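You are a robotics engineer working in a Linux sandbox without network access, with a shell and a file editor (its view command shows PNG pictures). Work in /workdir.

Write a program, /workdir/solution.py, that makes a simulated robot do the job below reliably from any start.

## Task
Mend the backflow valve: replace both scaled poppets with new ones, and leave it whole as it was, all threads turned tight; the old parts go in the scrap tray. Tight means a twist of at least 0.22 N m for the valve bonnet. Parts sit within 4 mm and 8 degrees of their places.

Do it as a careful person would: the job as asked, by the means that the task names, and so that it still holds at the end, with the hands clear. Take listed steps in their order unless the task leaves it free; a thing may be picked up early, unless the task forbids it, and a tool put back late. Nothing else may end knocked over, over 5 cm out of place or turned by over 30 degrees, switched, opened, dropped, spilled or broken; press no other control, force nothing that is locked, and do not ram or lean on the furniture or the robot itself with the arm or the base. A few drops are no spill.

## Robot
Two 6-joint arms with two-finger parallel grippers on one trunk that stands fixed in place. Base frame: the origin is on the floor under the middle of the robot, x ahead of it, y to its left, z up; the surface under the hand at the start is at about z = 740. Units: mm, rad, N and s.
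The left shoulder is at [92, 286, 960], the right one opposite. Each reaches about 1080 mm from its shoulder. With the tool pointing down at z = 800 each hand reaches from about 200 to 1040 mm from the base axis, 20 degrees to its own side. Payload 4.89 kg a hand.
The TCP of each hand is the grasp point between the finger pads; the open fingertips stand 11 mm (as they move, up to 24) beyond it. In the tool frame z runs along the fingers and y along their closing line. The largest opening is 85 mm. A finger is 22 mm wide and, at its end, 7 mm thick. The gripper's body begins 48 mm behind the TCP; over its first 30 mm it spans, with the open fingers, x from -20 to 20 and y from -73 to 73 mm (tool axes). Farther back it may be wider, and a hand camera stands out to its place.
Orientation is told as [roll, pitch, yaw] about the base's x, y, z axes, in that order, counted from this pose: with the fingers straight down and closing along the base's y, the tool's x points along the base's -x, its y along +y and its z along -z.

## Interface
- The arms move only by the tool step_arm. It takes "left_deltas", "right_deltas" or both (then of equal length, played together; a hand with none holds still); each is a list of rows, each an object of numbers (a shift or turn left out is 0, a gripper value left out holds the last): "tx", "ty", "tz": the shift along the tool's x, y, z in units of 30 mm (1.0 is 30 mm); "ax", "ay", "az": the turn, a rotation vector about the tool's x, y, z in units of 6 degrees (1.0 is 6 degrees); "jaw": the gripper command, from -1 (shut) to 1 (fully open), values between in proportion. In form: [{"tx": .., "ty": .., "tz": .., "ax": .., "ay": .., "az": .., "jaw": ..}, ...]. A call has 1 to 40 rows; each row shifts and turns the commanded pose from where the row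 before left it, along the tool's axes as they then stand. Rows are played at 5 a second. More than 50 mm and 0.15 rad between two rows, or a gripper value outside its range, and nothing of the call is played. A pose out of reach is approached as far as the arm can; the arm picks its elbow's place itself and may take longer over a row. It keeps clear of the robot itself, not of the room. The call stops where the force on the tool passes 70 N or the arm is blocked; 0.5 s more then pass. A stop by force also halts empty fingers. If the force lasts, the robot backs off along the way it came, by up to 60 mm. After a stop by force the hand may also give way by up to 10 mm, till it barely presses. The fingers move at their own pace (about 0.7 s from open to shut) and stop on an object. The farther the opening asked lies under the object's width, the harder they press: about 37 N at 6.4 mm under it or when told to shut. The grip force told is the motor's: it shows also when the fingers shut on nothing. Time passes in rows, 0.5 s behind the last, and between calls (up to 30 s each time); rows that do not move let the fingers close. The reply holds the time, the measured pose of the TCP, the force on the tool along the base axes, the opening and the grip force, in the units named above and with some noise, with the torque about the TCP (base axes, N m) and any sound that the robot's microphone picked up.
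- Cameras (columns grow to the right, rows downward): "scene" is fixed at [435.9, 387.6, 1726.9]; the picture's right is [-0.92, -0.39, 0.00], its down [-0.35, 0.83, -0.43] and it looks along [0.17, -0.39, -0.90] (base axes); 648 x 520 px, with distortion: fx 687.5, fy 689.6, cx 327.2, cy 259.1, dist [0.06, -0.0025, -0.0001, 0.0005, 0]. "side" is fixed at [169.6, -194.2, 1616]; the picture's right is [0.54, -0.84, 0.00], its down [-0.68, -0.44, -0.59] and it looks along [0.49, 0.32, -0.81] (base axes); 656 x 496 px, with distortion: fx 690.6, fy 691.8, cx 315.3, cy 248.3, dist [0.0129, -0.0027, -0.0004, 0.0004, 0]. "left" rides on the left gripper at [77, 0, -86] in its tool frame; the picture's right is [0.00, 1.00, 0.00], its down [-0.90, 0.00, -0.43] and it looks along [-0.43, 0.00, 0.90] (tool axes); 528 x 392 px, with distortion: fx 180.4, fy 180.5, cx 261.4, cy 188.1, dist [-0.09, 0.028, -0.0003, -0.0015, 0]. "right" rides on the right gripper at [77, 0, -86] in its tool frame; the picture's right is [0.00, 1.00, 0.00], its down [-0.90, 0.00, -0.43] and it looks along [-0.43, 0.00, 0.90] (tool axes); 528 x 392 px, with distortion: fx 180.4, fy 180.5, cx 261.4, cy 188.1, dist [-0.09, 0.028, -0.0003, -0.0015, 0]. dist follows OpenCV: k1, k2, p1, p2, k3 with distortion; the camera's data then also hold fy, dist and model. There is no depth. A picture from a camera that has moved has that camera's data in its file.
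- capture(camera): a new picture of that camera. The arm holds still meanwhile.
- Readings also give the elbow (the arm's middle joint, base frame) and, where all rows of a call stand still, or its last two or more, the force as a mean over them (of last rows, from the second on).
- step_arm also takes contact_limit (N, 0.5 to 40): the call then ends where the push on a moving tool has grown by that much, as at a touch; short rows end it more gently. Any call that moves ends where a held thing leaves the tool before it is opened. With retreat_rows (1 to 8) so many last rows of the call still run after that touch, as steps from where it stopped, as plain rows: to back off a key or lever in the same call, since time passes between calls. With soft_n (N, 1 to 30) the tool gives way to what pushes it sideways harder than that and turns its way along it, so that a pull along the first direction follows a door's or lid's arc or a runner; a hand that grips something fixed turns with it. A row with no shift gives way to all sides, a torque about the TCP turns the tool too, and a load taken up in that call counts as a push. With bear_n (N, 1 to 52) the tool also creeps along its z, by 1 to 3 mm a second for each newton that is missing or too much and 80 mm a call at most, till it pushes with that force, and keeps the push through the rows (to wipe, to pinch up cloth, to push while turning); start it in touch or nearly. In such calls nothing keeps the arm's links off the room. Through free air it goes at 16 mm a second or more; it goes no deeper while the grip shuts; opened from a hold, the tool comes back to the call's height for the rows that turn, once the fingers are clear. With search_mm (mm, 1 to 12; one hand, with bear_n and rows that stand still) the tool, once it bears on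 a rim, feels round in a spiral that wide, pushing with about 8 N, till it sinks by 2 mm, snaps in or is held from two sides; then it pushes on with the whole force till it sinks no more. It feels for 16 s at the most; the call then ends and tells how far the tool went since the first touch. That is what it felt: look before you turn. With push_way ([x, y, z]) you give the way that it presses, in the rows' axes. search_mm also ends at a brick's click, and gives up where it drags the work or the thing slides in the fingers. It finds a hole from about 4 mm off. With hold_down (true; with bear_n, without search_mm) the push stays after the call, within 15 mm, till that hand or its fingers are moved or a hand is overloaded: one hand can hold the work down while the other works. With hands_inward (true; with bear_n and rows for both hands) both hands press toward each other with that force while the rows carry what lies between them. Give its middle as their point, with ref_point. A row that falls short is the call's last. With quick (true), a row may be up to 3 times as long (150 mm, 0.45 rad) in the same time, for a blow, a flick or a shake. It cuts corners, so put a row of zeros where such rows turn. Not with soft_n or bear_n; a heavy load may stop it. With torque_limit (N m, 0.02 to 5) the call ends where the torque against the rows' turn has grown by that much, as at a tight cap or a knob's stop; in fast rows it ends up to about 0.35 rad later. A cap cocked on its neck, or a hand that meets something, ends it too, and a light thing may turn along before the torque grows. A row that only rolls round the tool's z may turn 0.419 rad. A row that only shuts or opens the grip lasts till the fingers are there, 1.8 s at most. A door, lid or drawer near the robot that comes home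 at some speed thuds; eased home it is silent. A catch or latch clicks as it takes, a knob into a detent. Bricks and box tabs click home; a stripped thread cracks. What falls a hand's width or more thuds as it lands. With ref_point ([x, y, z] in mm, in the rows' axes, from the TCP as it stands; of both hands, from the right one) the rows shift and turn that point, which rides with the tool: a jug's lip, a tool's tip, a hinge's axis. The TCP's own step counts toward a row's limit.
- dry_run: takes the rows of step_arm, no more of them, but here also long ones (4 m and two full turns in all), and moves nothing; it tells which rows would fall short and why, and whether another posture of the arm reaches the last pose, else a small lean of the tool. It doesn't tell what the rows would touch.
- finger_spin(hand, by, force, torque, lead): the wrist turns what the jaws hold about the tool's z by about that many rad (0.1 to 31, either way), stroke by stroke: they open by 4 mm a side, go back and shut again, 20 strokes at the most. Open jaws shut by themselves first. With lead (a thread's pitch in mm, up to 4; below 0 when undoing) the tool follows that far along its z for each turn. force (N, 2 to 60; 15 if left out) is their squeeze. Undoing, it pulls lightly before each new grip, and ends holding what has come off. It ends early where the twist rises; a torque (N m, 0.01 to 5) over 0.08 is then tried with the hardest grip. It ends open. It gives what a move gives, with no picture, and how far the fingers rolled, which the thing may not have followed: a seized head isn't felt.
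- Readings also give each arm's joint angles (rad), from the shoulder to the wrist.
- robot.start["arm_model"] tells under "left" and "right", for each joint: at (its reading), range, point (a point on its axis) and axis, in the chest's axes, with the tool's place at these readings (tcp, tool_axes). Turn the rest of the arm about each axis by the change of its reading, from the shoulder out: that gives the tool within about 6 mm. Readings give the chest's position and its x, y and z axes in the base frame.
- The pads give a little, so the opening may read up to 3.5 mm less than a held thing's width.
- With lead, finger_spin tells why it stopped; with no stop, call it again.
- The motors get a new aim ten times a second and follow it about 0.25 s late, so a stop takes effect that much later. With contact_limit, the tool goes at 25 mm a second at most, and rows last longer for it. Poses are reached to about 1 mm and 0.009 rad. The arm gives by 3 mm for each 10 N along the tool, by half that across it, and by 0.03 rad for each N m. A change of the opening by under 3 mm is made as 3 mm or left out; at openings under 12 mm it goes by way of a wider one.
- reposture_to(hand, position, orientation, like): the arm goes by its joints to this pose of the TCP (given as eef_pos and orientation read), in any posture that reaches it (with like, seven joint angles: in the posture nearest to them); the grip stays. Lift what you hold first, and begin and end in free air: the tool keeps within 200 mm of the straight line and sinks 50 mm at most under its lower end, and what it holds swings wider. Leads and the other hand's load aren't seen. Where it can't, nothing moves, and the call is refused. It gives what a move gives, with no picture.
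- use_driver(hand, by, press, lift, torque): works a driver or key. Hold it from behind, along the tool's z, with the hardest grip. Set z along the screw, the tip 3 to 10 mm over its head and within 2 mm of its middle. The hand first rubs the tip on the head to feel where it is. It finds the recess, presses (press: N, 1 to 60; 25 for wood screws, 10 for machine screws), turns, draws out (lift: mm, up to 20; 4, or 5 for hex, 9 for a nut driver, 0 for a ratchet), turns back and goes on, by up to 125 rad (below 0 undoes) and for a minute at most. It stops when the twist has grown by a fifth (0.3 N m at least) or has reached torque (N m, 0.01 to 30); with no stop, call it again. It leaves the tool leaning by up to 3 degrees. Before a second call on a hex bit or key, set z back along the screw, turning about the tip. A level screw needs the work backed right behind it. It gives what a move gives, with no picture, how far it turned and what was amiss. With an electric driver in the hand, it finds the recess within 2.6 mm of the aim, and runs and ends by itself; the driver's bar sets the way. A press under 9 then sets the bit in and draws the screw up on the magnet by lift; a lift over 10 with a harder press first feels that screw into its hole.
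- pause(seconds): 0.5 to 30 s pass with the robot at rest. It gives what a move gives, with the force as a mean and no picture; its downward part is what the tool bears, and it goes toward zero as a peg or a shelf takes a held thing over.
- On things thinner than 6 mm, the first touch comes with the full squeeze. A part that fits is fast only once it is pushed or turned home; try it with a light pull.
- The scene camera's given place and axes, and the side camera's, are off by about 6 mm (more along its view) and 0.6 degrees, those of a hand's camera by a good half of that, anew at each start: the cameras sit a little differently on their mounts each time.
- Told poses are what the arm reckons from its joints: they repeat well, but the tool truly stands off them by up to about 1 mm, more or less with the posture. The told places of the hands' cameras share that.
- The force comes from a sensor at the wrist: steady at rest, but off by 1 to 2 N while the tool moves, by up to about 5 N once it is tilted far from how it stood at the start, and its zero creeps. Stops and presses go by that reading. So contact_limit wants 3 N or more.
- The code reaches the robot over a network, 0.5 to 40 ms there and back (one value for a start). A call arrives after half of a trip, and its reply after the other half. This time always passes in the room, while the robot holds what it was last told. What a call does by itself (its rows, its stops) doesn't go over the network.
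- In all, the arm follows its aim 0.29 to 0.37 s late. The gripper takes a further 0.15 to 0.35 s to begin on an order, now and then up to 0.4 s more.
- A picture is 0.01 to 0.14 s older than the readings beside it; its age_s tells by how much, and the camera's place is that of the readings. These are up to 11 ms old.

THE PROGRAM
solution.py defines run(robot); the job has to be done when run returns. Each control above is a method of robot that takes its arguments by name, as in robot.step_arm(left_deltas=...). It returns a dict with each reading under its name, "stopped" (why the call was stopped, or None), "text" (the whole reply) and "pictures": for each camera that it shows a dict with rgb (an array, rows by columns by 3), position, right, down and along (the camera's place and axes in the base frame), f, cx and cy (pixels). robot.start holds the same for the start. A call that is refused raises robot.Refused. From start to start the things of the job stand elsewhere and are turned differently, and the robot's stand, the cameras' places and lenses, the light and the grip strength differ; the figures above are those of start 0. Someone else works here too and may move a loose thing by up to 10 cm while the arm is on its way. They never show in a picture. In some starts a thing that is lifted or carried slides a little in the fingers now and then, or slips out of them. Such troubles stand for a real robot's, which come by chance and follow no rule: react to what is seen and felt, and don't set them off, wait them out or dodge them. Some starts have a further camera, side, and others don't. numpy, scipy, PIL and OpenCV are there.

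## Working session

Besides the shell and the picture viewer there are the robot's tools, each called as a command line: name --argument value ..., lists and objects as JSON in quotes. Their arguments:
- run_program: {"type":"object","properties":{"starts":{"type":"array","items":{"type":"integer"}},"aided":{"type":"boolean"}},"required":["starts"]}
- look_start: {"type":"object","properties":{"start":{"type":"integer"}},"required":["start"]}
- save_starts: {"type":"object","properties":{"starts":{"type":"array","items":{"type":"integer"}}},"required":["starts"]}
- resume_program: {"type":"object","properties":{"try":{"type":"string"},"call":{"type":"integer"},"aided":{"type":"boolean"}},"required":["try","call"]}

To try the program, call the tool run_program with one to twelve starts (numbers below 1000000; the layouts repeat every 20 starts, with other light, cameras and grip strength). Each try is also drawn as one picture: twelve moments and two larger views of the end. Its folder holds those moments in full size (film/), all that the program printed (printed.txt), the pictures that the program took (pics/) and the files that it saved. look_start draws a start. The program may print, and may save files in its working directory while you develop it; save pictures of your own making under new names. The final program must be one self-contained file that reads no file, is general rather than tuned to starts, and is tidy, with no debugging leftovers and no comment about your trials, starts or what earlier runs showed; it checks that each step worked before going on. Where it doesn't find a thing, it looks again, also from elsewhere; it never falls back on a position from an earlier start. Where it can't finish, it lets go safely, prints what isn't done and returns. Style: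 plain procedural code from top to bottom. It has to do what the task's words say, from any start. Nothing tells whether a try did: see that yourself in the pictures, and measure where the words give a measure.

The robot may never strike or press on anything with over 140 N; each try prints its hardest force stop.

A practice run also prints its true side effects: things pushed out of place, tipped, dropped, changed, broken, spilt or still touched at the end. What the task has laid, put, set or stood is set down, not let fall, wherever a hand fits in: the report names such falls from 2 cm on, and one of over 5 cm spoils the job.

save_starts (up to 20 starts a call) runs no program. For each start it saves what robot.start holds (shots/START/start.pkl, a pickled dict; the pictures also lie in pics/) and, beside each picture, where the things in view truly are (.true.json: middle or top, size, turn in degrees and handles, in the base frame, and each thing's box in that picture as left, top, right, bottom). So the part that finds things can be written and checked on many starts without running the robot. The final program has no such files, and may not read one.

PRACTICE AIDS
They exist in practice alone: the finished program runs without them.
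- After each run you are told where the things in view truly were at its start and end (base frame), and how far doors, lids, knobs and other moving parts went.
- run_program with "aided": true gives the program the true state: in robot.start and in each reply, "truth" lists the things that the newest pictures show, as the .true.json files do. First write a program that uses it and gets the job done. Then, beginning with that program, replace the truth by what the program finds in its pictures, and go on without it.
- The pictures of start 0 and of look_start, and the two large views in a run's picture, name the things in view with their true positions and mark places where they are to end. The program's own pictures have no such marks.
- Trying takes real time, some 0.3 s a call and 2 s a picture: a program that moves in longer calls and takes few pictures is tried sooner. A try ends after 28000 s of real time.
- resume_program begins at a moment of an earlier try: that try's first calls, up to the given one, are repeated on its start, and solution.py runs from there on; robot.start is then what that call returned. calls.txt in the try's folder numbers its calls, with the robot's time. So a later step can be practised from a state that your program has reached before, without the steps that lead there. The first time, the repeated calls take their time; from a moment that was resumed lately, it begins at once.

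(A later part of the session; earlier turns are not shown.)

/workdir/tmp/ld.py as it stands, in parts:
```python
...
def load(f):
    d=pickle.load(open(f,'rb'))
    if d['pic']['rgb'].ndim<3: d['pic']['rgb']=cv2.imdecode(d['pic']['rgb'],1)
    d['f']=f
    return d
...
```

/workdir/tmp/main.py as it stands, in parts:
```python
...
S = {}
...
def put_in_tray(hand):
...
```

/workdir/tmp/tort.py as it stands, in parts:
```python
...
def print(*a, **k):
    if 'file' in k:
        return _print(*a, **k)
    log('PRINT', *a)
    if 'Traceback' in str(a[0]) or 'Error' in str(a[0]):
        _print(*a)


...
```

```bash
cd /workdir && sed -n 850,1263p tmp/main.py
```

```text
    opening = 70 if inverted else spec['width'] + 22
    azimuth = np.pi / 2 * SIDE[hand] if inverted else wrap(q[3])
    grasps = [(0, azimuth, LEAN, point, opening)] if may_lean and 0.8 < abs(azimuth) < 2.0 else []
    grasps += [(rank, yaw, 0.0, point, opening - less) for rank, less in ((1, 0), (2, 9)) for yaw in (azimuth, wrap(azimuth + np.pi))]
    grasps += [(12, wrap(azimuth + np.pi / 2, np.pi), 0.0, placed([0, 0, spec['height'] / 2], q), min(spec['height'] + 22, 85))]
    depth = min(17, point[2] - TABLE - 4)        # of the fingertips under the part's axis
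    choices = []
    for rank, yaw, lean, point, opening in grasps:
        R = down(yaw, lean)
        p = point + ((depth - 11 * np.sin(lean)) / np.cos(lean) - 22) * R[:, 2]
        if abs(yaw) < 2.0 and (not lean or has_room(hand, p, R, opening, tops)):
            cost = 2 * crowding(p, R, opening, tops) + rank + 50 * part.setdefault('failed', []).count(rank)
            choices.append((cost, rank, yaw, lean, p, opening))
    _, rank, yaw, lean, p, opening = min(choices, key=lambda c: c[0])
    part['failed'].append(rank)
    travel(hand, p[:2], yaw=yaw, opening=opening)
    move(hand, [*p[:2], CARRY], down(yaw, lean))
    move(hand, p + [0, 0, 65])
    if reach_down(hand, p, opening) > depth - 1:
        raise Trouble('the fingers met something beside the fallen %s' % part['kind'])
    try_lifting(hand, part)
    part['failed'] = []
    rise(hand)
    return yaw, lean


def stand_up(hand, part, view):
    """Turn a fallen part a quarter turn toward upright, or first lay it crosswise where there is room for that."""
    azimuth, tilt = part['q'][3:5]
    yaw, lean = take_fallen(hand, part, view, True)
    if lean:
        put_on_table(hand, np.pi / 2 * np.sign(yaw), -min(tilt - lean, 0.78))
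    else:
        side = min((1, -1), key=lambda side: abs(wrap(yaw - azimuth + side * np.pi / 2) - yaw))
        put_on_table(hand, wrap(yaw - azimuth + side * np.pi / 2), later=down(side * np.pi / 2, LEAN))


def take_off_valve(part):
    """If the part has fallen on the valve's plate, lift it off as it lies and put it on the table."""
    spec = KINDS[part['kind']]
    sightings = [(view, fallen_on_valve(view, before, part['kind'])) for view, before in zip(valve_views(), S['bare valve'])]
    sightings = [(view, patch) for view, patch in sightings if patch is not None]
    if not sightings:
        return
    view, patch = max(sightings, key=lambda s: s[1].sum())
    points = ground(view, np.argwhere(patch)[:, ::-1], TABLE + 6 + spec['width'] / 2)[:, :2]
    centre = points.mean(0)
    tops = np.maximum(heights() * ~grow(S['plate'], 12), S['valve tops'])
    choices = []
    for yaw in np.arange(-6, 7) * np.pi / 12:
        extent = np.ptp(points @ [-np.sin(yaw), np.cos(yaw)])
        opening = min(max(extent, spec['width']) + 18, 85)
        for shift in (0, -5, 5, -10, 10):
            xy = centre + shift * np.array([np.cos(yaw), np.sin(yaw)])
            crowd = crowding(np.r_[xy, TABLE + 35], down(yaw), opening, tops)
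            choices.append((3 * crowd + extent + abs(yaw) + abs(shift), yaw, opening, xy))
    print('the %s lies on the valve: lifting it off' % part['kind'])
    for _ in range(4):
        _, yaw, opening, xy = min(choices, key=lambda c: c[0])
        travel('left', xy, TABLE + 150, yaw, opening)
        if reach_down('left', np.r_[xy, TABLE + TIPS + 2], opening) < spec['height'] - 1 and jaws('left', 0) > 5:
            break
        choices = [c for c in choices if abs(c[1] - yaw) > 0.4 or np.linalg.norm(c[3] - xy) > 7]
    else:
        raise Trouble('the fingers do not reach the %s on the valve' % part['kind'])
    part['q'] = upright(centre, TABLE + 3)
    try_lifting('left', part)
    put_on_table('left', yaw)


def take_from_table(part):
    kind, spec = part['kind'], KINDS[part['kind']]
    if part.pop('dropped', False):
        take_off_valve(part)
    for _ in range(6):
        view = locate(part)
        if view is None:
            part['in valve'] = part['dropped'] = True
            raise Trouble('the %s is not on the table' % kind)
        hand, q = view['camera'], part['q']
        if q[4] == 0:
            break
        print('the %s has fallen over' % kind)
        if kind == 'old poppet':
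            return take_fallen(hand, part, view, False)
        stand_up(hand, part, view)
    else:
        raise Trouble('the %s does not stand' % kind)
    tops = heights_round(view, part)
    yaws = wrap(q[3], FLAT) + FLAT * np.arange(-1, 2) if kind == 'bonnet' else np.arange(-3, 4) * np.pi / 6
    yaw = min(yaws, key=lambda a: abs(a) + crowding(q[:3] + [0, 0, spec['hold']], down(a), spec['opening'], tops))
    if abs(yaw) > 0.7:
        twist(hand, yaw - yaw_of(hand))
    move(hand, q[:3] + [0, 0, spec['height'] + 45], down(yaw), spec['opening'])
    close, fit = refine([look(hand)], spec['shape'], q, free_entries(kind, q))
    if fit < 0.45 or np.linalg.norm(close[:2] - q[:2]) > 5:
        raise Trouble('the %s is no longer where it was' % kind)
    part['q'] = close
    R = down(yaw + (wrap(close[3] - yaw, FLAT) if kind == 'bonnet' else 0))
    if move(hand, close[:3] + [0, 0, spec['hold']], R, touch=6) and pose(hand)[0][2] > TABLE + spec['hold'] + 4:
        raise Trouble('the fingers met something beside the %s' % kind)
    last, fit = refine([look(hand)], spec['shape'], close, [0, 1])
    if fit < 0.3 or np.linalg.norm(last[:2] - close[:2]) > 2.5:
        raise Trouble('the %s is no longer between the fingers' % kind)
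    grasp(hand, part, spec['width'])


def take_from_valve(part):
    hand, spec = 'left', KINDS[part['kind']]
    xy = S['chambers'][part['chamber']]
    part['q'] = upright(xy, TABLE + spec['seat'])
    travel(hand, xy, TABLE + 150, opening=spec['opening'])
    part['in valve'] = False
    if move(hand, [*xy, part['q'][2] + spec['hold']], touch=6):
        raise Trouble('the fingers met something over the chamber')
    grasp(hand, part, spec['width'])


def put_in_tray(hand):
    part = S['held']['part']
    for view in viewpoints(S['tray'] + [45, 0], hand):
        tray = find_tray(view)
        if tray and (view['camera'] != hand or np.linalg.norm(tray[0] - S['tray']) > 30):
            S['tray'] = tray[0]
            travel(hand, S['tray'] + [45, 0])
            tray = find_tray(look(hand))
        if tray:
            break
    else:
        raise Unfinished('the scrap tray was not found')
    floor = np.r_[tray[1], TABLE + 4]
    p = holding_pose(floor, down())
    travel(hand, p[:2], p[2] + 32)
    view = look(hand)
    if shows(view, coloured(view, RED), floor, 26) < 0.8:
        raise Trouble('the tray is no longer under the hand')
    if not move(hand, p - [0, 0, 8], touch=4) or pose(hand)[0][2] > p[2] + 12:
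        raise Trouble("the poppet did not come down on the tray's floor")
    release(hand, upright(floor))
    rise(hand)
    view = look(hand)
    return shows(view, coloured(view, RED), floor, 34) > 0.4


def put_in_valve(hand):
    """Lower the held poppet, spring or retainer to its seat, and check that it is there."""
    part = S['held']['part']
    kind, spec, index = part['kind'], KINDS[part['kind']], part['chamber']
    chamber = S['chambers'][index]
    p = holding_pose([*(chamber + S['stem'][index]), TABLE + spec['seat']], down())
    travel(hand, p[:2], p[2] + spec['entry'] - spec['seat'])
    move(hand, p + [0, 0, spec['entry'] - spec['seat'] - 4])
    move(hand, p - [0, 0, 5], touch=4)
    if pose(hand)[0][2] > p[2] + 15:
        S['now'] = S['robot'].step_arm(**{hand + '_deltas': [{}] * 3}, bear_n=5, search_mm=3)
        S['aim'][hand] = pose(hand)
        move(hand, pose(hand)[0] + [0, 0, 2])
        move(hand, [*pose(hand)[0][:2], p[2] - 5], touch=4)
    if abs(pose(hand)[0][2] - p[2]) > 3:
        rise(hand)
        put_on_table(hand)
        raise Trouble('the %s did not go home' % kind)
    release(hand, upright(chamber, TABLE + spec['seat']), in_valve=True)
    move(hand, [*chamber, TABLE + 157])
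    view = look(hand)
    stem, fit = refine([view], STEM, upright(chamber, TABLE + KINDS['new poppet']['seat']), [0, 1], above=52)
    if kind == 'retainer':
        return shows(view, coloured(view, BLUE), [*chamber, TABLE + 104], 13) > 0.3
    if fit > 0.45 and np.linalg.norm(stem[:2] - chamber) < 3:
        S['stem'][index] = stem[:2] - chamber
    return shows(view, coloured(view, WHITE), [*(chamber + S['stem'][index]), TABLE + 110], 4) > 0.5


# ---------------------------------------------------------------- the bonnets' threads

def feel_bonnet(chamber):
    """The level of the foot of the bonnet on this chamber, felt at its top with shut fingers, or None."""
    travel('left', chamber, TABLE + 165, opening=0)
    touched = move('left', [*chamber, TABLE + 116 + TIPS], touch=4)
    level = pose('left')[0][2] - TIPS - KINDS['bonnet']['height']
    move('left', [*chamber, TABLE + 165])
    return level if touched else None


def shut_on_hexagon():
    width = jaws('left', 0)
    if abs(width - KINDS['bonnet']['width']) > 2 or np.hypot(*S['now']['left_contact_force'][:2]) > 20:
        jaws('left', KINDS['bonnet']['opening'])
        raise Trouble('the fingers do not lie on the flats of the bonnet')


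def flats_back(way, angle=0.0):
    """The turn, by angle and whole flats, that leaves the wrist most room for a stroke this way (+1 undoes)."""
    low, high = wrist_room('left')
    return angle + FLAT * (np.ceil((low - angle) / FLAT) if way > 0 else np.floor((high - angle) / FLAT))


def grip_bonnet(part, level, way):
    """Come down round the hexagon of the bonnet on its neck, with the wrist wound back."""
    chamber = S['chambers'][part['chamber']]
    q = see_cap(chamber, level, [0])
    if np.linalg.norm(q[:2] - chamber) < 3:
        q[:2] = chamber
    move('left', [*q[:2], level + 100], opening=KINDS['bonnet']['opening'])
    turn = flats_back(way, q[3] - yaw_of('left'))
    yaw = yaw_of('left') + turn
    twist('left', turn)
    if move('left', [*q[:2], level + KINDS['bonnet']['hold']], down(yaw), touch=8):
        raise Trouble('the fingers met the top of the bonnet')
    shut_on_hexagon()


def wind_back(way):
    """Let go of the hexagon, turn back by whole flats and take it again."""
    jaws('left', KINDS['bonnet']['opening'])
    twist('left', flats_back(way))
    shut_on_hexagon()


def stroke(angle, limit, per_row=0.41):
    """Turn the gripped bonnet along its thread; tell whether the torque reached the limit."""
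    stopped = twist('left', angle, PITCH * angle / (2 * np.pi), per_row, torque_limit=limit)
    if abs(S['now']['left_grip_width'] - KINDS['bonnet']['width']) > 2:
        jaws('left', KINDS['bonnet']['opening'])
        raise Trouble('the fingers slipped round the hexagon')
    return stopped


def see_askew(chamber):
    """The pose of a bonnet that hangs on this neck at any tilt, or None."""
    views = close_views(chamber, (np.pi / 2, -np.pi / 2))
    shape = [points + [0, 0, 12] for points in KINDS['bonnet']['shape']]        # it tips about a point under its foot
    starts = [np.r_[chamber, TABLE + KINDS['bonnet']['seat'] - 11, azimuth, tilt, spin] for tilt in (0.1, 0.38, 0.66)
              for azimuth in np.arange(-np.pi, np.pi, 0.25 / tilt) for spin in (0, FLAT / 2)]
    rough = sorted((refine(views, shape, q, [3, 4, 5], reaches=(8, 4)) for q in starts), key=lambda r: -r[1])
    q, fit = max((refine(views, shape, q, list(range(6)), reaches=(6, 4, 3, 2, 1.5)) for q, _ in rough[:8]), key=lambda r: r[1])
    return np.r_[placed([0, 0, 12], q), q[3:]] if fit > 0.6 else None


def take_askew(part):
    """Take a bonnet that hangs askew on its neck, and swing it upright with the parts that are caught in it."""
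    spec, chamber = KINDS['bonnet'], S['chambers'][part['chamber']]
    q = see_askew(chamber)
    if q is None:
        part['in valve'] = False
        raise Trouble('the bonnet is not on its neck')
    tilt = q[4] * np.array([-np.sin(q[3]), np.cos(q[3]), 0])
    low, high = yaw_of('left') + np.array(wrist_room('left'))
    yaws = [yaw for yaw in wrap(q[3] + q[5], FLAT) + FLAT * np.arange(-3, 4) if low + 0.4 < yaw < high - 0.4]
    yaw = max(yaws, key=lambda a: q[4] * np.cos(a - q[3]) - 0.02 * abs(a))      # the camera on the high side
    travel('left', placed([0, 0, 58], q)[:2], yaw=yaw, opening=spec['opening'] + 4)
    home = np.r_[chamber, max(TABLE + spec['seat'] + 8, q[2])]
    for lean in abs(q[4]) * np.array([0, -0.5, -1]):
        grip = [0, 0, spec['hold'] - 10] - 10 * down(yaw, lean)[:, 2]
        turns = [(share, Rot.from_rotvec((1 - share) * tilt).as_matrix()) for share in np.linspace(0, 1, 5)]
        swing = [(q[:3] + share * (home - q[:3]) + T @ grip, T @ down(yaw, lean)) for share, T in turns]
        p, R = swing[0]
        if in_reach('left', (p - 55 * R[:, 2], R), *swing):
            break
    move('left', p - 55 * R[:, 2], R)
    if move('left', p, touch=6):
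        move('left', p - 55 * R[:, 2])
        raise Trouble('the fingers met something beside the bonnet')
    part['q'] = q
    grasp('left', part, spec['width'])
    if any(move('left', p, R, touch=20) for p, R in swing[1:]) or lean:
        move('left', S['aim']['left'][0] - [0, 0, 12], touch=5)
        release('left', q, in_valve=True)
        move('left', S['aim']['left'][0] - 45 * S['aim']['left'][1][:, 2])
        raise Trouble('the bonnet hung askew and has been set back on its neck')


def unscrew(part):
    """Undo the bonnet stroke by stroke, till a light pull lifts it."""
    level = feel_bonnet(S['chambers'][part['chamber']])
    if level is None or level > TABLE + KINDS['bonnet']['seat'] + 3:
        return take_askew(part)
    loose = level > part.setdefault('tight level', level) + 1
    grip_bonnet(part, level, 1)
    for count in range(9):
        p = S['aim']['left'][0]
        if not move('left', p + [0, 0, 8], touch=10):
            break
        move('left', p)
        if wrist_room('left')[1] < 1:
            wind_back(1)
        stroke(wrist_room('left')[1], 0.35 if count or loose else 3)
    else:
        jaws('left', KINDS['bonnet']['opening'])
        raise Trouble('the bonnet does not come off')
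    p = pose('left')[0]
    part.update({'q': upright(p, p[2] - KINDS['bonnet']['hold'], yaw_of('left')), 'in valve': False})
    grasp('left', part, KINDS['bonnet']['width'])


def screw_on(hand):
    """Set the held bonnet on its neck, feel that it sits true, turn it home and prove it tight."""
    part, spec = S['held']['part'], KINDS['bonnet']
    chamber = S['chambers'][part['chamber']]
    p = holding_pose([*chamber, TABLE + spec['seat']], down())
    travel(hand, p[:2], p[2] + spec['entry'] - spec['seat'])
    move(hand, p - [0, 0, 8], touch=5)
    if pose(hand)[0][2] > p[2] + 12:
        rise(hand)
        put_on_table(hand)
        raise Trouble('the bonnet did not come down on its neck')
    release(hand, upright(chamber, TABLE + spec['seat']), in_valve=True)
    level = feel_bonnet(chamber)
    if level is None or level > part['tight level'] + 3 * PITCH + 1.5:
        raise Trouble('the bonnet does not sit true on its neck')
    grip_bonnet(part, level, -1)
    to_go, torque = 2 * np.pi * (level - part['tight level']) / PITCH, 0.0
    for _ in range(14):
        if wrist_room(hand)[0] > -0.5:
            wind_back(-1)
        yaw, room = yaw_of(hand), wrist_room(hand)[0]
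        if to_go > 2:
            stopped = stroke(max(room, 1.5 - to_go), 0.25)
        else:
            stopped = stroke(max(room, -1.5), max(0.5 - S['now'][hand + '_torque'][2], 0.15), per_row=0.04)
        to_go += yaw_of(hand) - yaw
        if stopped and to_go > 2 * np.pi:
            break
        if stopped:
            twist(hand, -0.02)
            to_go, torque = 0.0, S['now'][hand + '_torque'][2]
            if torque > TIGHT:
                break
    jaws(hand, spec['opening'])
    level = feel_bonnet(chamber)
    if torque < TIGHT or level is None or level > part['tight level'] + 1.2:
        raise Trouble('the bonnet did not turn home')
    print('bonnet %d is tight at %.2f N m' % (part['chamber'] + 1, torque))
    return True


# ---------------------------------------------------------------- the job

def transfer(part, put):
    """Take the part from wherever it is and put it away, beginning again after any mishap.

    The left hand does the work; the right one only brings it what lies too far off.
    """
    for _ in range(10):
        try:
            if not S['held']:
                if not part['in valve']:
                    take_from_table(part)
                elif part['kind'] == 'bonnet':
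                    unscrew(part)
                else:
                    take_from_valve(part)
            if S['held']['hand'] == 'right' or not (S['held']['upright'] or put is put_in_tray):
                put_on_table(S['held']['hand'])
            elif put('left'):
                return
            else:
                print('the %s is not seen in its place' % part['kind'])
        except Trouble as trouble:
            print(trouble)
    raise Unfinished('the %s of chamber %d could not be handled' % (part['kind'], part['chamber'] + 1))


def prepare():
    """Find everything and measure the valve before it is opened."""
    scene, (centre, along) = survey()
    poppets = [q for q in find(scene, 'new poppet') if q[4] == 0]
    poppets += [upright(centre - along * (200 + 100 * k)) for k in range(2)]        # where the search for unseen ones begins
    for kind in KINDS:
        for index in (0, 1):
            S['parts'].append({'kind': kind, 'chamber': index, 'in valve': kind != 'new poppet', 'q': poppets[index]})
    calibrate('left')
    measure_chambers(centre, along)
    S['bare valve'] = valve_views()
    for part in S['parts']:
        if part['kind'] == 'new poppet' and locate(part) is None:
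            raise Unfinished('a new poppet was not found')


def leave():
    """Set down whatever is held and take the hands away."""
    for _ in range(3):
        try:
            if S['held']:
                put_on_table(S['held']['hand'])
            if S['working']:
                rest(S['working'])
            return
        except (Trouble, S['robot'].Refused) as trouble:
            print('while clearing the hands:', trouble)


def run(robot):
    S.clear()
    S.update({'robot': robot, 'now': robot.start, 'held': None, 'working': None, 'mapped': False, 'leftmost': REST['left'][1],
              'mount': {}, 'parts': [], 'stem': [np.zeros(2), np.zeros(2)],
              'busy': np.ones(MAP_X.shape, bool), 'large': np.zeros(MAP_X.shape, bool), 'necks': np.zeros(MAP_X.shape, bool),
              'fixed cameras': [camera for camera in robot.start['pictures'] if camera not in SIDE]})
    S['aim'] = {hand: pose(hand) for hand in SIDE}
    S['wanted'] = {hand: down() for hand in SIDE}
    steps = [('bonnet', put_on_table), ('retainer', put_on_table), ('spring', put_on_table), ('old poppet', put_in_tray),
             ('new poppet', put_in_valve), ('spring', put_in_valve), ('retainer', put_in_valve), ('bonnet', screw_on)]
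    left_to_do = [(kind, index, put) for kind, put in steps for index in (0, 1)]
    try:
        prepare()
        while left_to_do:
            kind, index, put = left_to_do[0]
            transfer(next(p for p in S['parts'] if p['kind'] == kind and p['chamber'] == index), put)
            left_to_do.pop(0)
        print('the valve is mended')
    except (Unfinished, Trouble, robot.Refused) as reason:
        print('stopped:', reason)
        print('not done:', '; '.join('%s %d: %s' % (kind, index + 1, put.__name__.replace('_', ' ')) for kind, index, put in left_to_do))
    leave()
```

```bash
cd /workdir && sed -n 335,440p runs/024_start218/log.txt | cut -c1-230
```

```text
   INVALVE True [array([ 0.7, -0.5]), array([0., 0.])]
#284 take_from_table>locate>travel l 437.1 p [644.4, -64.4, 939.9] o [0.0, -0.002, 0.005] j 0.52 F [0.7, 1.2, -0.5] T -0.01 w 35.5 | 
#285 take_from_table>locate>travel l 438.9 p [665.2, -196.8, 940.1] o [0.0, -0.002, 0.005] j 0.644 F [0.0, 1.3, -1.0] T 0.0 w 35.5 | 
#286 PIC 50 left take_from_table>locate
   SIGHT new poppet 1 (array([ 664.7, -197. ,  740. ]), array([0., 0., 0.]), '')
#287 take_from_table l 440.3 p [665.0, -196.8, 940.3] o [-0.002, -0.002, -1.053] j -0.414 F [0.1, 1.2, -0.4] T 0.01 w 35.5 | 
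#288 take_from_table l 441.8 p [664.5, -197.2, 853.0] o [-0.002, -0.002, -1.051] j -0.41 F [0.6, 1.1, -0.1] T 0.0 w 35.5 | 
#289 PIC 51 left take_from_table
   fit [ 664.4 -196.4  740. ] [0. 0. 0.] 0.76
#290 take_from_table l 445.0 p [663.6, -196.1, 806.0] o [-0.002, -0.002, -1.051] j -0.41 F [0.3, 1.3, 0.1] T 0.0 w 35.5 | 
#291 PIC 52 left take_from_table
   fit [ 664.9 -196.4  740. ] [0. 0. 0.] 0.75
#292 take_from_table>grasp l 446.6 p [661.4, -199.1, 806.2] o [-0.007, -0.005, -1.049] j -0.407 F [-3.9, -5.8, -0.6] T 0.08 w 11.5 | 
   GRASP new poppet 1 11.5 [-0.5 -0.  47.1]
#293 put_in_valve>travel l 448.3 p [664.0, -195.9, 940.2] o [-0.002, -0.002, -1.051] j -0.412 F [1.1, 1.5, -0.9] T -0.02 w 11.5 | 
#294 put_in_valve>travel l 450.0 p [553.4, -196.3, 940.5] o [-0.002, -0.002, -1.051] j -0.326 F [0.6, 1.4, -0.9] T 0.01 w 11.5 | 
#295 put_in_valve>travel l 452.1 p [553.8, 13.5, 939.9] o [-0.002, -0.002, -1.051] j -0.574 F [0.3, 0.7, -0.9] T 0.01 w 11.5 | 
#296 put_in_valve>travel l 453.4 p [553.8, 13.5, 939.7] o [0.0, -0.002, 0.002] j 0.478 F [0.0, 0.6, -1.3] T 0.01 w 11.5 | 
#297 put_in_valve>travel l 455.1 p [643.8, 13.8, 939.8] o [0.0, -0.002, 0.0] j 0.419 F [0.1, 0.8, -0.7] T 0.01 w 11.5 | 
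#298 put_in_valve>travel l 456.4 p [643.9, 13.9, 898.0] o [0.0, -0.002, 0.0] j 0.419 F [0.8, 1.3, -0.5] T 0.0 w 11.5 | 
#299 put_in_valve l 457.3 p [644.8, 13.6, 893.7] o [0.0, -0.002, 0.0] j 0.419 F [0.2, 1.1, -0.1] T 0.01 w 11.5 | 
#300 put_in_valve l 459.3 p [644.5, 13.4, 881.8] o [0.0, 0.0, 0.0] j 0.419 F [-0.1, 1.8, 0.9] T 0.01 w 11.5 | stopped in row 7 (left hand): touch; .. the row's line, as far along as the tool got
#301 put_in_valve l 472.2 p [638.5, 13.7, 857.1] o [0.003, 0.007, 0.023] j 0.445 F [0.7, 1.4, 0.1] T 0.02 w 11.5 | the left tool went since the first touch: [-5.8, 0.2, -24.7] / stopped in row 3 (left hand): it sank and bears agai
#302 put_in_valve l 473.1 p [638.3, 13.6, 859.6] o [0.003, -0.003, -0.001] j 0.422 F [0.7, 1.3, -1.0] T 0.0 w 11.5 | 
#303 put_in_valve l 474.3 p [638.2, 13.9, 857.2] o [0.003, -0.003, -0.001] j 0.421 F [0.7, 1.1, 1.0] T 0.0 w 11.5 | stopped in row 4 (left hand): touch; .. the row's line, as far along as the tool got
#304 put_in_valve l 475.8 p [638.2, 13.7, 939.9] o [0.003, -0.003, -0.001] j 0.421 F [1.1, 1.5, -0.8] T -0.01 w 11.5 | 
#305 put_in_valve>put_on_table>travel l 477.3 p [553.9, 13.3, 939.9] o [0.003, -0.003, -0.001] j 0.478 F [0.7, 1.1, -0.7] T -0.01 w 11.5 | 
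#306 put_in_valve>put_on_table>travel l 479.2 p [554.5, 166.0, 940.0] o [0.003, -0.003, -0.001] j 0.23 F [0.6, 0.6, -0.7] T 0.0 w 11.5 | 
#307 put_in_valve>put_on_table>travel l 480.5 p [593.9, 165.6, 940.2] o [0.003, -0.003, -0.001] j 0.216 F [0.3, 1.3, -0.6] T -0.01 w 11.5 | 
#308 PIC 53 left put_in_valve>put_on_table
   shows 1.0
#309 put_in_valve>put_on_table l 481.9 p [563.6, 166.1, 939.7] o [0.003, -0.003, -0.001] j 0.227 F [0.9, 1.1, -0.5] T 0.0 w 11.5 | 
#310 put_in_valve>put_on_table l 483.6 p [563.3, 166.2, 827.9] o [-0.005, 0.001, -0.002] j 0.223 F [0.4, 1.0, 0.0] T 0.01 w 11.5 | 
#311 put_in_valve>put_on_table l 485.8 p [563.9, 166.0, 813.2] o [-0.005, 0.001, -0.002] j 0.223 F [0.4, 1.2, 0.4] T 0.0 w 11.5 | stopped in row 8 (left hand): touch; .. the row's line, as far along as the tool got
#312 put_in_valve>put_on_table>release l 487.1 p [563.9, 166.0, 813.2] o [-0.005, 0.001, -0.002] j 0.223 F [0.3, 1.1, -0.2] T 0.01 w 34.6 | 
#313 put_in_valve>put_on_table l 488.4 p [563.3, 165.7, 858.4] o [-0.005, 0.001, -0.002] j 0.223 F [1.0, 1.0, -0.6] T -0.01 w 34.9 | 
#314 put_in_valve>put_on_table l 489.9 p [563.1, 165.7, 940.1] o [-0.005, 0.001, -0.002] j 0.223 F [0.6, 1.1, -1.0] T -0.01 w 34.9 | 
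#315 PIC 54 left put_in_valve>put_on_table
   SIGHT new poppet 1 (array([571.4, 165.3, 740. ]), array([0., 0., 0.]), '')
PRINT the new poppet did not go home
#316 take_from_table>locate>travel l 491.1 p [571.4, 166.0, 940.2] o [-0.005, 0.001, -0.002] j 0.22 F [0.7, 1.3, -0.3] T 0.0 w 34.9 | 
#317 PIC 55 left take_from_table>locate
   SIGHT new poppet 1 (array([571.7, 165. , 740. ]), array([0., 0., 0.]), '')
#318 take_from_table l 492.9 p [572.2, 165.4, 852.6] o [-0.005, 0.001, -0.002] j 0.22 F [0.7, 0.7, -0.3] T 0.0 w 34.6 | 
#319 PIC 56 left take_from_table
   fit [571.2 165.2 740. ] [0. 0. 0.] 0.99
#320 take_from_table l 496.0 p [570.8, 165.6, 806.0] o [-0.005, 0.001, -0.002] j 0.222 F [0.2, 1.0, 0.1] T 0.0 w 34.6 | 
#321 PIC 57 left take_from_table
   fit [571.6 165.3 740. ] [0. 0. 0.] 0.99
#322 take_from_table>grasp l 497.6 p [570.7, 165.5, 806.0] o [0.003, 0.001, -0.002] j 0.225 F [0.6, 1.1, -0.2] T 0.0 w 11.5 | 
   GRASP new poppet 1 11.5 [-0.5 -0.1 47.1]
#323 put_in_valve>travel l 499.3 p [570.9, 165.1, 939.7] o [0.003, 0.001, -0.002] j 0.225 F [0.6, 1.0, -1.0] T -0.01 w 11.5 | 
#324 put_in_valve>travel l 500.6 p [553.8, 164.8, 940.4] o [0.003, 0.001, -0.002] j 0.234 F [1.3, 1.5, -0.7] T 0.0 w 11.5 | 
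#325 put_in_valve>travel l 502.5 p [553.6, 13.3, 940.1] o [0.003, 0.001, -0.002] j 0.476 F [0.6, 1.3, -0.6] T 0.0 w 11.5 | 
#326 put_in_valve>travel l 504.2 p [644.4, 13.2, 939.8] o [0.005, 0.001, -0.002] j 0.419 F [-0.1, 1.4, -1.2] T 0.01 w 11.5 | 
#327 put_in_valve>travel l 505.5 p [644.7, 13.3, 898.3] o [0.003, 0.001, -0.002] j 0.417 F [0.4, 0.8, -0.8] T 0.02 w 11.5 | 
#328 put_in_valve l 506.4 p [644.5, 13.2, 893.5] o [-0.005, 0.002, -0.002] j 0.415 F [0.9, 1.3, -0.3] T 0.01 w 11.5 | 
#329 put_in_valve l 510.7 p [644.5, 13.1, 850.4] o [-0.004, 0.002, -0.002] j 0.415 F [0.5, 0.9, 0.6] T 0.01 w 11.5 | stopped in row 18 (left hand): touch; .. the row's line, as far along as the tool got
#330 put_in_valve>release l 512.0 p [644.4, 13.1, 850.3] o [-0.004, 0.002, -0.002] j 0.415 F [0.8, 1.1, -0.4] T 0.0 w 35.5 | 
#331 put_in_valve l 513.5 p [644.4, 13.1, 897.2] o [-0.004, 0.002, -0.002] j 0.415 F [0.3, 0.6, -0.9] T -0.02 w 35.5 | 
#332 PIC 58 left put_in_valve
   fit [645.6  12.3 784. ] [0. 0. 0.] 0.94
   shows 1.0
   INVALVE True [array([ 0.7, -0.5]), array([ 0.6, -1. ])]
#333 take_from_table>locate>travel l 514.9 p [644.9, 13.8, 939.4] o [-0.004, 0.002, -0.002] j 0.415 F [0.6, 0.5, -1.1] T 0.0 w 35.5 | 
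#334 take_from_table>locate>travel l 517.0 p [448.4, -62.4, 939.8] o [-0.004, 0.0, -0.002] j 0.672 F [1.0, 0.9, -1.0] T 0.01 w 35.5 | 
#335 PIC 59 left take_from_table>locate
   SIGHT spring 0 (array([447.3, -60.7, 740. ]), array([0., 0., 0.]), '')
#336 take_from_table l 519.0 p [447.1, -61.0, 825.4] o [-0.004, 0.002, -0.002] j 0.67 F [-0.1, 0.8, -0.6] T 0.01 w 40.3 | 
#337 PIC 60 left take_from_table
   fit [447.7 -61.9 740. ] [0. 0. 0.] 0.83
#338 take_from_table l 521.7 p [447.4, -62.3, 788.3] o [-0.004, 0.002, -0.002] j 0.672 F [0.3, 0.7, -1.0] T 0.01 w 40.3 | 
#339 PIC 61 left take_from_table
   fit [447.9 -61.6 740. ] [0. 0. 0.] 0.87
#340 take_from_table>grasp l 523.1 p [447.4, -62.3, 788.3] o [-0.003, 0.002, 0.007] j 0.681 F [0.5, 1.4, -0.9] T 0.01 w 20.5 | 
   GRASP spring 0 20.5 [-0.3  0.  29.5]
#341 put_in_valve>travel l 525.0 p [446.6, -62.0, 939.9] o [-0.003, 0.002, 0.007] j 0.681 F [0.5, 0.8, -1.2] T 0.01 w 20.5 | 
#342 put_in_valve>travel l 526.7 p [553.9, -65.2, 939.9] o [-0.003, 0.002, 0.007] j 0.586 F [0.3, 1.0, -0.7] T 0.0 w 20.5 | 
#343 put_in_valve>travel l 528.4 p [644.9, -64.9, 939.5] o [-0.003, 0.0, -0.002] j 0.511 F [0.4, 1.2, -0.9] T 0.0 w 20.5 | 
#344 put_in_valve>travel l 529.7 p [645.3, -65.1, 916.2] o [-0.003, 0.0, -0.002] j 0.511 F [0.4, 0.9, -0.4] T 0.01 w 20.5 | 
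#345 put_in_valve l 530.6 p [645.2, -65.0, 912.2] o [-0.003, 0.0, -0.002] j 0.511 F [0.6, 1.2, -0.7] T 0.01 w 20.5 | 
#346 put_in_valve l 537.0 p [645.4, -65.1, 839.9] o [-0.003, 0.0, -0.002] j 0.511 F [0.9, 1.0, 0.4] T 0.0 w 20.5 | stopped in row 28 (left hand): touch; .. the row's line, as far along as the tool got
#347 put_in_valve>release l 538.3 p [645.4, -65.2, 839.9] o [0.005, 0.0, -0.002] j 0.515 F [0.9, 0.8, -0.2] T 0.0 w 40.0 | 
#348 put_in_valve l 539.8 p [645.3, -64.3, 897.3] o [0.005, -0.001, -0.002] j 0.513 F [0.7, 0.8, -1.0] T -0.01 w 40.0 | 
#349 PIC 62 left put_in_valve
   fit [644.9 -65.2 784. ] [0. 0. 0.] 0.88
   shows 1.0
   INVALVE True [array([ 0.1, -0.6]), array([ 0.6, -1. ])]
#350 take_from_table>locate>travel l 541.2 p [644.4, -64.3, 939.6] o [0.005, -0.001, -0.002] j 0.515 F [0.0, 1.0, -1.4] T 0.0 w 40.0 | 
#351 take_from_table>locate>travel l 543.9 p [430.8, 190.4, 939.8] o [0.005, -0.001, -0.002] j 0.243 F [0.6, 0.7, -0.8] T 0.0 w 40.0 | 
#352 PIC 63 left take_from_table>locate
   SIGHT spring 1 (array([432.3, 190.6, 740. ]), array([0., 0., 0.]), '')
#353 take_from_table l 545.8 p [431.5, 190.1, 825.0] o [-0.002, -0.002, -0.002] j 0.239 F [0.7, 0.8, -0.3] T 0.01 w 40.0 | 
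#354 PIC 64 left take_from_table
   fit [431.9 189.9 740. ] [0. 0. 0.] 0.93
#355 take_from_table l 548.5 p [431.8, 189.3, 787.7] o [-0.002, -0.002, -0.002] j 0.241 F [0.5, 1.1, -0.8] T 0.01 w 40.0 | 
#356 PIC 65 left take_from_table
   fit [432.3 190.3 740. ] [0. 0. 0.] 0.8
#357 take_from_table>grasp l 550.1 p [431.7, 189.3, 787.7] o [-0.002, -0.002, -0.002] j 0.241 F [0.5, 1.1, -0.6] T 0.01 w 20.5 | 
   GRASP spring 1 20.5 [-0.1  0.  28.9]
#358 put_in_valve>travel l 552.0 p [431.3, 189.4, 940.1] o [-0.002, -0.002, -0.002] j 0.241 F [0.4, 0.6, -1.2] T -0.02 w 19.8 | 
#359 put_in_valve>travel l 554.1 p [553.7, 11.9, 940.1] o [-0.002, -0.002, -0.002] j 0.478 F [0.5, 1.0, -1.4] T 0.0 w 19.8 | 
#360 put_in_valve>travel l 555.8 p [645.8, 12.8, 939.8] o [-0.002, -0.002, -0.002] j 0.415 F [-0.1, 0.1, -0.8] T -0.01 w 19.8 | 
#361 put_in_valve>travel l 557.1 p [645.9, 12.4, 916.0] o [-0.002, -0.002, -0.002] j 0.417 F [0.3, 1.2, -0.6] T 0.0 w 19.8 | 
#362 put_in_valve l 558.0 p [645.8, 12.2, 911.7] o [-0.002, -0.002, -0.002] j 0.417 F [0.7, 1.1, -0.3] T 0.01 w 19.8 | 
#363 put_in_valve l 564.1 p [645.2, 12.0, 839.6] o [-0.002, -0.002, -0.002] j 0.417 F [-0.2, 1.3, 0.6] T 0.01 w 19.8 | stopped in row 28 (left hand): touch; .. the row's line, as far along as the tool got
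```

```bash
cd /workdir && ls runs/024_start218/pics | sed -n 95,110p; python3 - <<'E'
from PIL import Image
import glob
fs=sorted(glob.glob('runs/024_start218/pics/*.png'))
print(len(fs))
for i,f in enumerate(fs):
    if 50<=i<=58: print(i,f)
E
python3 -m pyflakes tmp/main.py 2>&1 | head
```

```text
301_left.json
301_left.png
306_left.json
306_left.png
308_left.json
308_left.png
310_left.json
310_left.png
312_left.json
312_left.png
324_left.json
324_left.png
327_left.json
327_left.png
330_left.json
330_left.png
89
50 runs/024_start218/pics/310_left.png
51 runs/024_start218/pics/312_left.png
52 runs/024_start218/pics/324_left.png
53 runs/024_start218/pics/327_left.png
54 runs/024_start218/pics/330_left.png
55 runs/024_start218/pics/332_left.png
56 runs/024_start218/pics/351_left.png
57 runs/024_start218/pics/358_left.png
58 runs/024_start218/pics/360_left.png
python3.13: No module named pyflakes
```

```bash
cd /workdir && python3 - <<'E'
from PIL import Image
fs=['306','308','310','312']
ims=[Image.open(f'runs/024_start218/pics/{f}_left.png') for f in fs]
w,h=ims[0].size
o=Image.new('RGB',(2*w,2*h))
for i,m in enumerate(ims): o.paste(m,((i%2)*w,(i//2)*h))
o.save('tmp/v218.png')
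E
grep -n "capture" runs/024_start218/calls.txt | sed -n 48,56p
```

```text
272:272 418.8 s capture
283:283 435.8 s capture
286:286 438.9 s capture
289:289 441.8 s capture
291:291 445.0 s capture
308:308 480.5 s capture
315:315 489.9 s capture
317:317 491.1 s capture
319:319 492.9 s capture
```

View /workdir/tmp/v218.png

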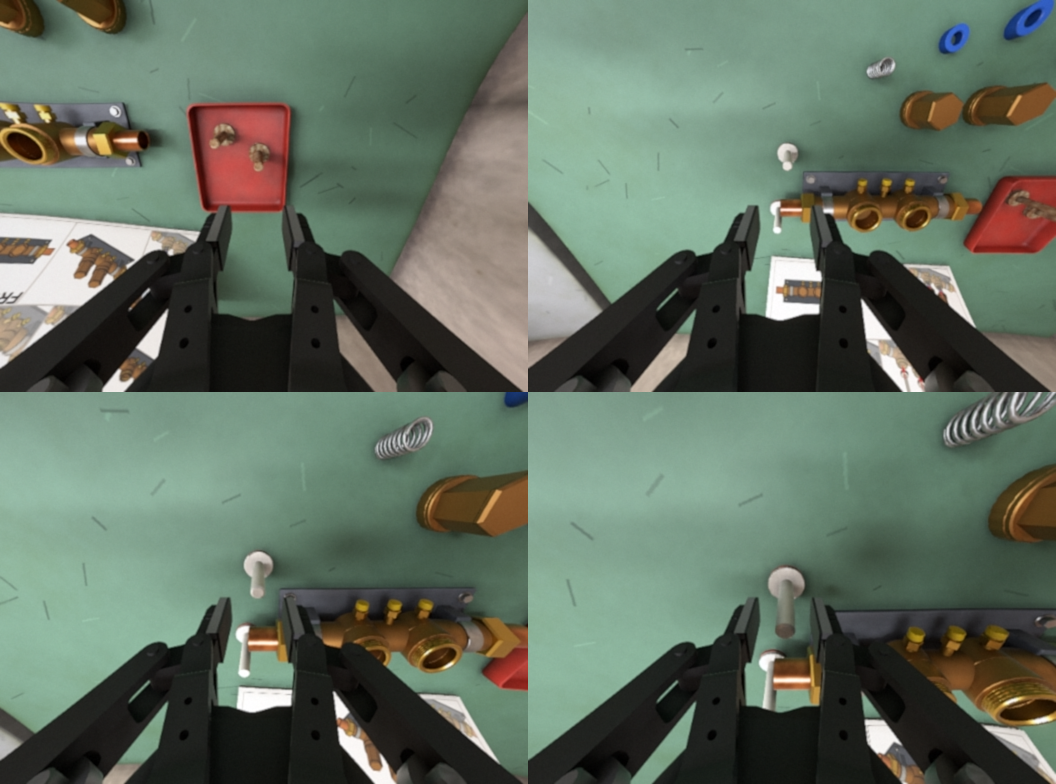

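```bash
cd /workdir && python3 - <<'E'
import ast,collections
src=open('tmp/main.py').read()
t=ast.parse(src)
loads=collections.Counter(n.id for n in ast.walk(t) if isinstance(n,ast.Name) and isinstance(n.ctx,ast.Load))
for n in t.body:
    names=[]
    if isinstance(n,(ast.FunctionDef,ast.ClassDef)): names=[n.name]
    elif isinstance(n,ast.Assign): names=[x.id for tt in n.targets for x in ast.walk(tt) if isinstance(x,ast.Name)]
    elif isinstance(n,(ast.Import,ast.ImportFrom)): names=[a.asname or a.name for a in n.names]
    for x in names:
        if not loads[x]: print('unused global',x)
for f in ast.walk(t):
    if isinstance(f,ast.FunctionDef):
        l={n.id for n in ast.walk(f) if isinstance(n,ast.Name) and isinstance(n.ctx,ast.Load)}
        s={n.id for n in ast.walk(f) if isinstance(n,ast.Name) and isinstance(n.ctx,ast.Store)}|{a.arg for a in f.args.args}
        if s-l-{'_'}: print(f.name,'unused local',s-l-{'_'})
print(max(len(l) for l in src.splitlines()))
import re
print([l for l in src.splitlines() if re.search(r'open\(|pickle|truth|imwrite|\.save|start \d|trial',l)])
E
cp tmp/main.py solution.py && python3 -c "import solution; print(solution.run)"
```

```text
unused global run
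put_in_tray unused local {'part'}
137
[]
<function run at 0x7f1603157920>
```

```bash
cd /workdir && python3 - <<'E'
import re
s=open('tmp/main.py').read()
s=s.replace("def put_in_tray(hand):\n    part = S['held']['part']\n","def put_in_tray(hand):\n")
open('tmp/main.py','w').write(s)
E
sed -n '/^def put_in_tray/,/^def put_in_valve/p' tmp/main.py | head -8
ls shots/118 shots/118/pics; python3 - <<'E'
import json,glob
for s in (118,138,158):
    f=glob.glob(f'/workdir/shots/{s}/pics/*scene.true.json')[0]
    d=json.load(open(f))
    items=d if isinstance(d,list) else d.get('things',d)
    for it in (items if isinstance(items,list) else items.items()):
        print(s,str(it)[:170])
E
grep -n "SIGHT new poppet" runs/024_start218/log.txt
```

```text
def put_in_tray(hand):
    for view in viewpoints(S['tray'] + [45, 0], hand):
        tray = find_tray(view)
        if tray and (view['camera'] != hand or np.linalg.norm(tray[0] - S['tray']) > 30):
            S['tray'] = tray[0]
            travel(hand, S['tray'] + [45, 0])
            tray = find_tray(look(hand))
        if tray:
shots/118:
pics
start.pkl

shots/118/pics:
000_left.json
000_left.png
000_left.true.json
000_right.json
000_right.png
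000_right.true.json
000_scene.json
000_scene.png
000_scene.true.json
000_side.json
000_side.png
000_side.true.json
118 {'name': 'poppet', 'centre': [564.0, -180.0, 774.0], 'size': [32.0, 32.0, 68.0], 'yaw': -13.0, 'tilt': 0, 'foot_top_z': [740.0, 808.0], 'box': [454, 281, 479, 308]}
118 {'name': 'poppet', 'centre': [665.0, -196.0, 774.0], 'size': [32.0, 32.0, 68.0], 'yaw': 133.0, 'tilt': 0, 'foot_top_z': [740.0, 808.0], 'box': [464, 216, 486, 245]}
118 {'name': 'valve bonnet', 'centre': [645.0, 14.0, 831.0], 'size': [53.0, 53.0, 58.0], 'yaw': -90.0, 'tilt': 0, 'foot_top_z': [802.0, 860.0], 'box': [322, 199, 359, 245]}
118 {'name': 'valve bonnet', 'centre': [645.0, -64.0, 831.0], 'size': [53.0, 53.0, 58.0], 'yaw': -90.0, 'tilt': 0, 'foot_top_z': [802.0, 860.0], 'box': [375, 200, 412, 247]}
118 {'name': 'scrap', 'top': [685.0, 275.0, 744.0], 'size': [134.0, 164.0], 'yaw': -90.0}
118 {'name': 'scrap tray', 'centre': [685.0, 275.0, 752.0], 'size': [140.0, 170.0, 25.0], 'yaw': -90.0, 'tilt': 0, 'foot_top_z': [740.0, 765.0], 'box': [120, 158, 223, 266]}
118 {'name': 'leaflet', 'centre': [904.0, -17.0, 873.0], 'size': [420.0, 193.0, 265.0], 'yaw': -96.0, 'tilt': 0, 'foot_top_z': [740.0, 1005.0], 'box': [226, -6, 530, 169]}
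138 {'name': 'poppet', 'centre': [564.0, -180.0, 774.0], 'size': [32.0, 32.0, 68.0], 'yaw': -13.0, 'tilt': 0, 'foot_top_z': [740.0, 808.0], 'box': [359, 340, 378, 359]}
138 {'name': 'poppet', 'centre': [665.0, -196.0, 774.0], 'size': [32.0, 32.0, 68.0], 'yaw': 133.0, 'tilt': 0, 'foot_top_z': [740.0, 808.0], 'box': [414, 310, 432, 329]}
138 {'name': 'valve bonnet', 'centre': [645.0, 14.0, 831.0], 'size': [53.0, 53.0, 58.0], 'yaw': -90.0, 'tilt': 0, 'foot_top_z': [802.0, 860.0], 'box': [322, 203, 355, 239]}
138 {'name': 'valve bonnet', 'centre': [645.0, -64.0, 831.0], 'size': [53.0, 53.0, 58.0], 'yaw': -90.0, 'tilt': 0, 'foot_top_z': [802.0, 860.0], 'box': [350, 243, 384, 278]}
138 {'name': 'scrap', 'top': [685.0, 275.0, 744.0], 'size': [134.0, 164.0], 'yaw': -90.0}
138 {'name': 'scrap tray', 'centre': [685.0, 275.0, 752.0], 'size': [140.0, 170.0, 25.0], 'yaw': -90.0, 'tilt': 0, 'foot_top_z': [740.0, 765.0], 'box': [202, 34, 325, 154]}
158 {'name': 'poppet', 'centre': [564.0, -180.0, 774.0], 'size': [32.0, 32.0, 68.0], 'yaw': -13.0, 'tilt': 0, 'foot_top_z': [740.0, 808.0], 'box': [381, 301, 400, 318]}
158 {'name': 'poppet', 'centre': [665.0, -196.0, 774.0], 'size': [32.0, 32.0, 68.0], 'yaw': 133.0, 'tilt': 0, 'foot_top_z': [740.0, 808.0], 'box': [411, 251, 428, 271]}
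158 {'name': 'valve bonnet', 'centre': [645.0, 14.0, 831.0], 'size': [53.0, 53.0, 58.0], 'yaw': -90.0, 'tilt': 0, 'foot_top_z': [802.0, 860.0], 'box': [294, 200, 324, 236]}
158 {'name': 'valve bonnet', 'centre': [645.0, -64.0, 831.0], 'size': [53.0, 53.0, 58.0], 'yaw': -90.0, 'tilt': 0, 'foot_top_z': [802.0, 860.0], 'box': [335, 217, 365, 252]}
158 {'name': 'scrap', 'top': [685.0, 275.0, 744.0], 'size': [134.0, 164.0], 'yaw': -90.0}
158 {'name': 'scrap tray', 'centre': [685.0, 275.0, 752.0], 'size': [140.0, 170.0, 25.0], 'yaw': -90.0, 'tilt': 0, 'foot_top_z': [740.0, 765.0], 'box': [139, 108, 244, 212]}
63:   SIGHT new poppet 0 (array([ 563.2, -181. ,  740. ]), array([0., 0., 0.]), '')
68:   SIGHT new poppet 1 (array([ 665.4, -200.3,  740. ]), array([0., 0., 0.]), '')
91:   SIGHT new poppet 1 (array([ 665.3, -196.8,  740. ]), array([0., 0., 0.]), '')
314:   SIGHT new poppet 0 (array([ 563.3, -180.6,  740. ]), array([0., 0., 0.]), '')
339:   SIGHT new poppet 1 (array([ 664.7, -197. ,  740. ]), array([0., 0., 0.]), '')
373:   SIGHT new poppet 1 (array([571.4, 165.3, 740. ]), array([0., 0., 0.]), '')
377:   SIGHT new poppet 1 (array([571.7, 165. , 740. ]), array([0., 0., 0.]), '')
```

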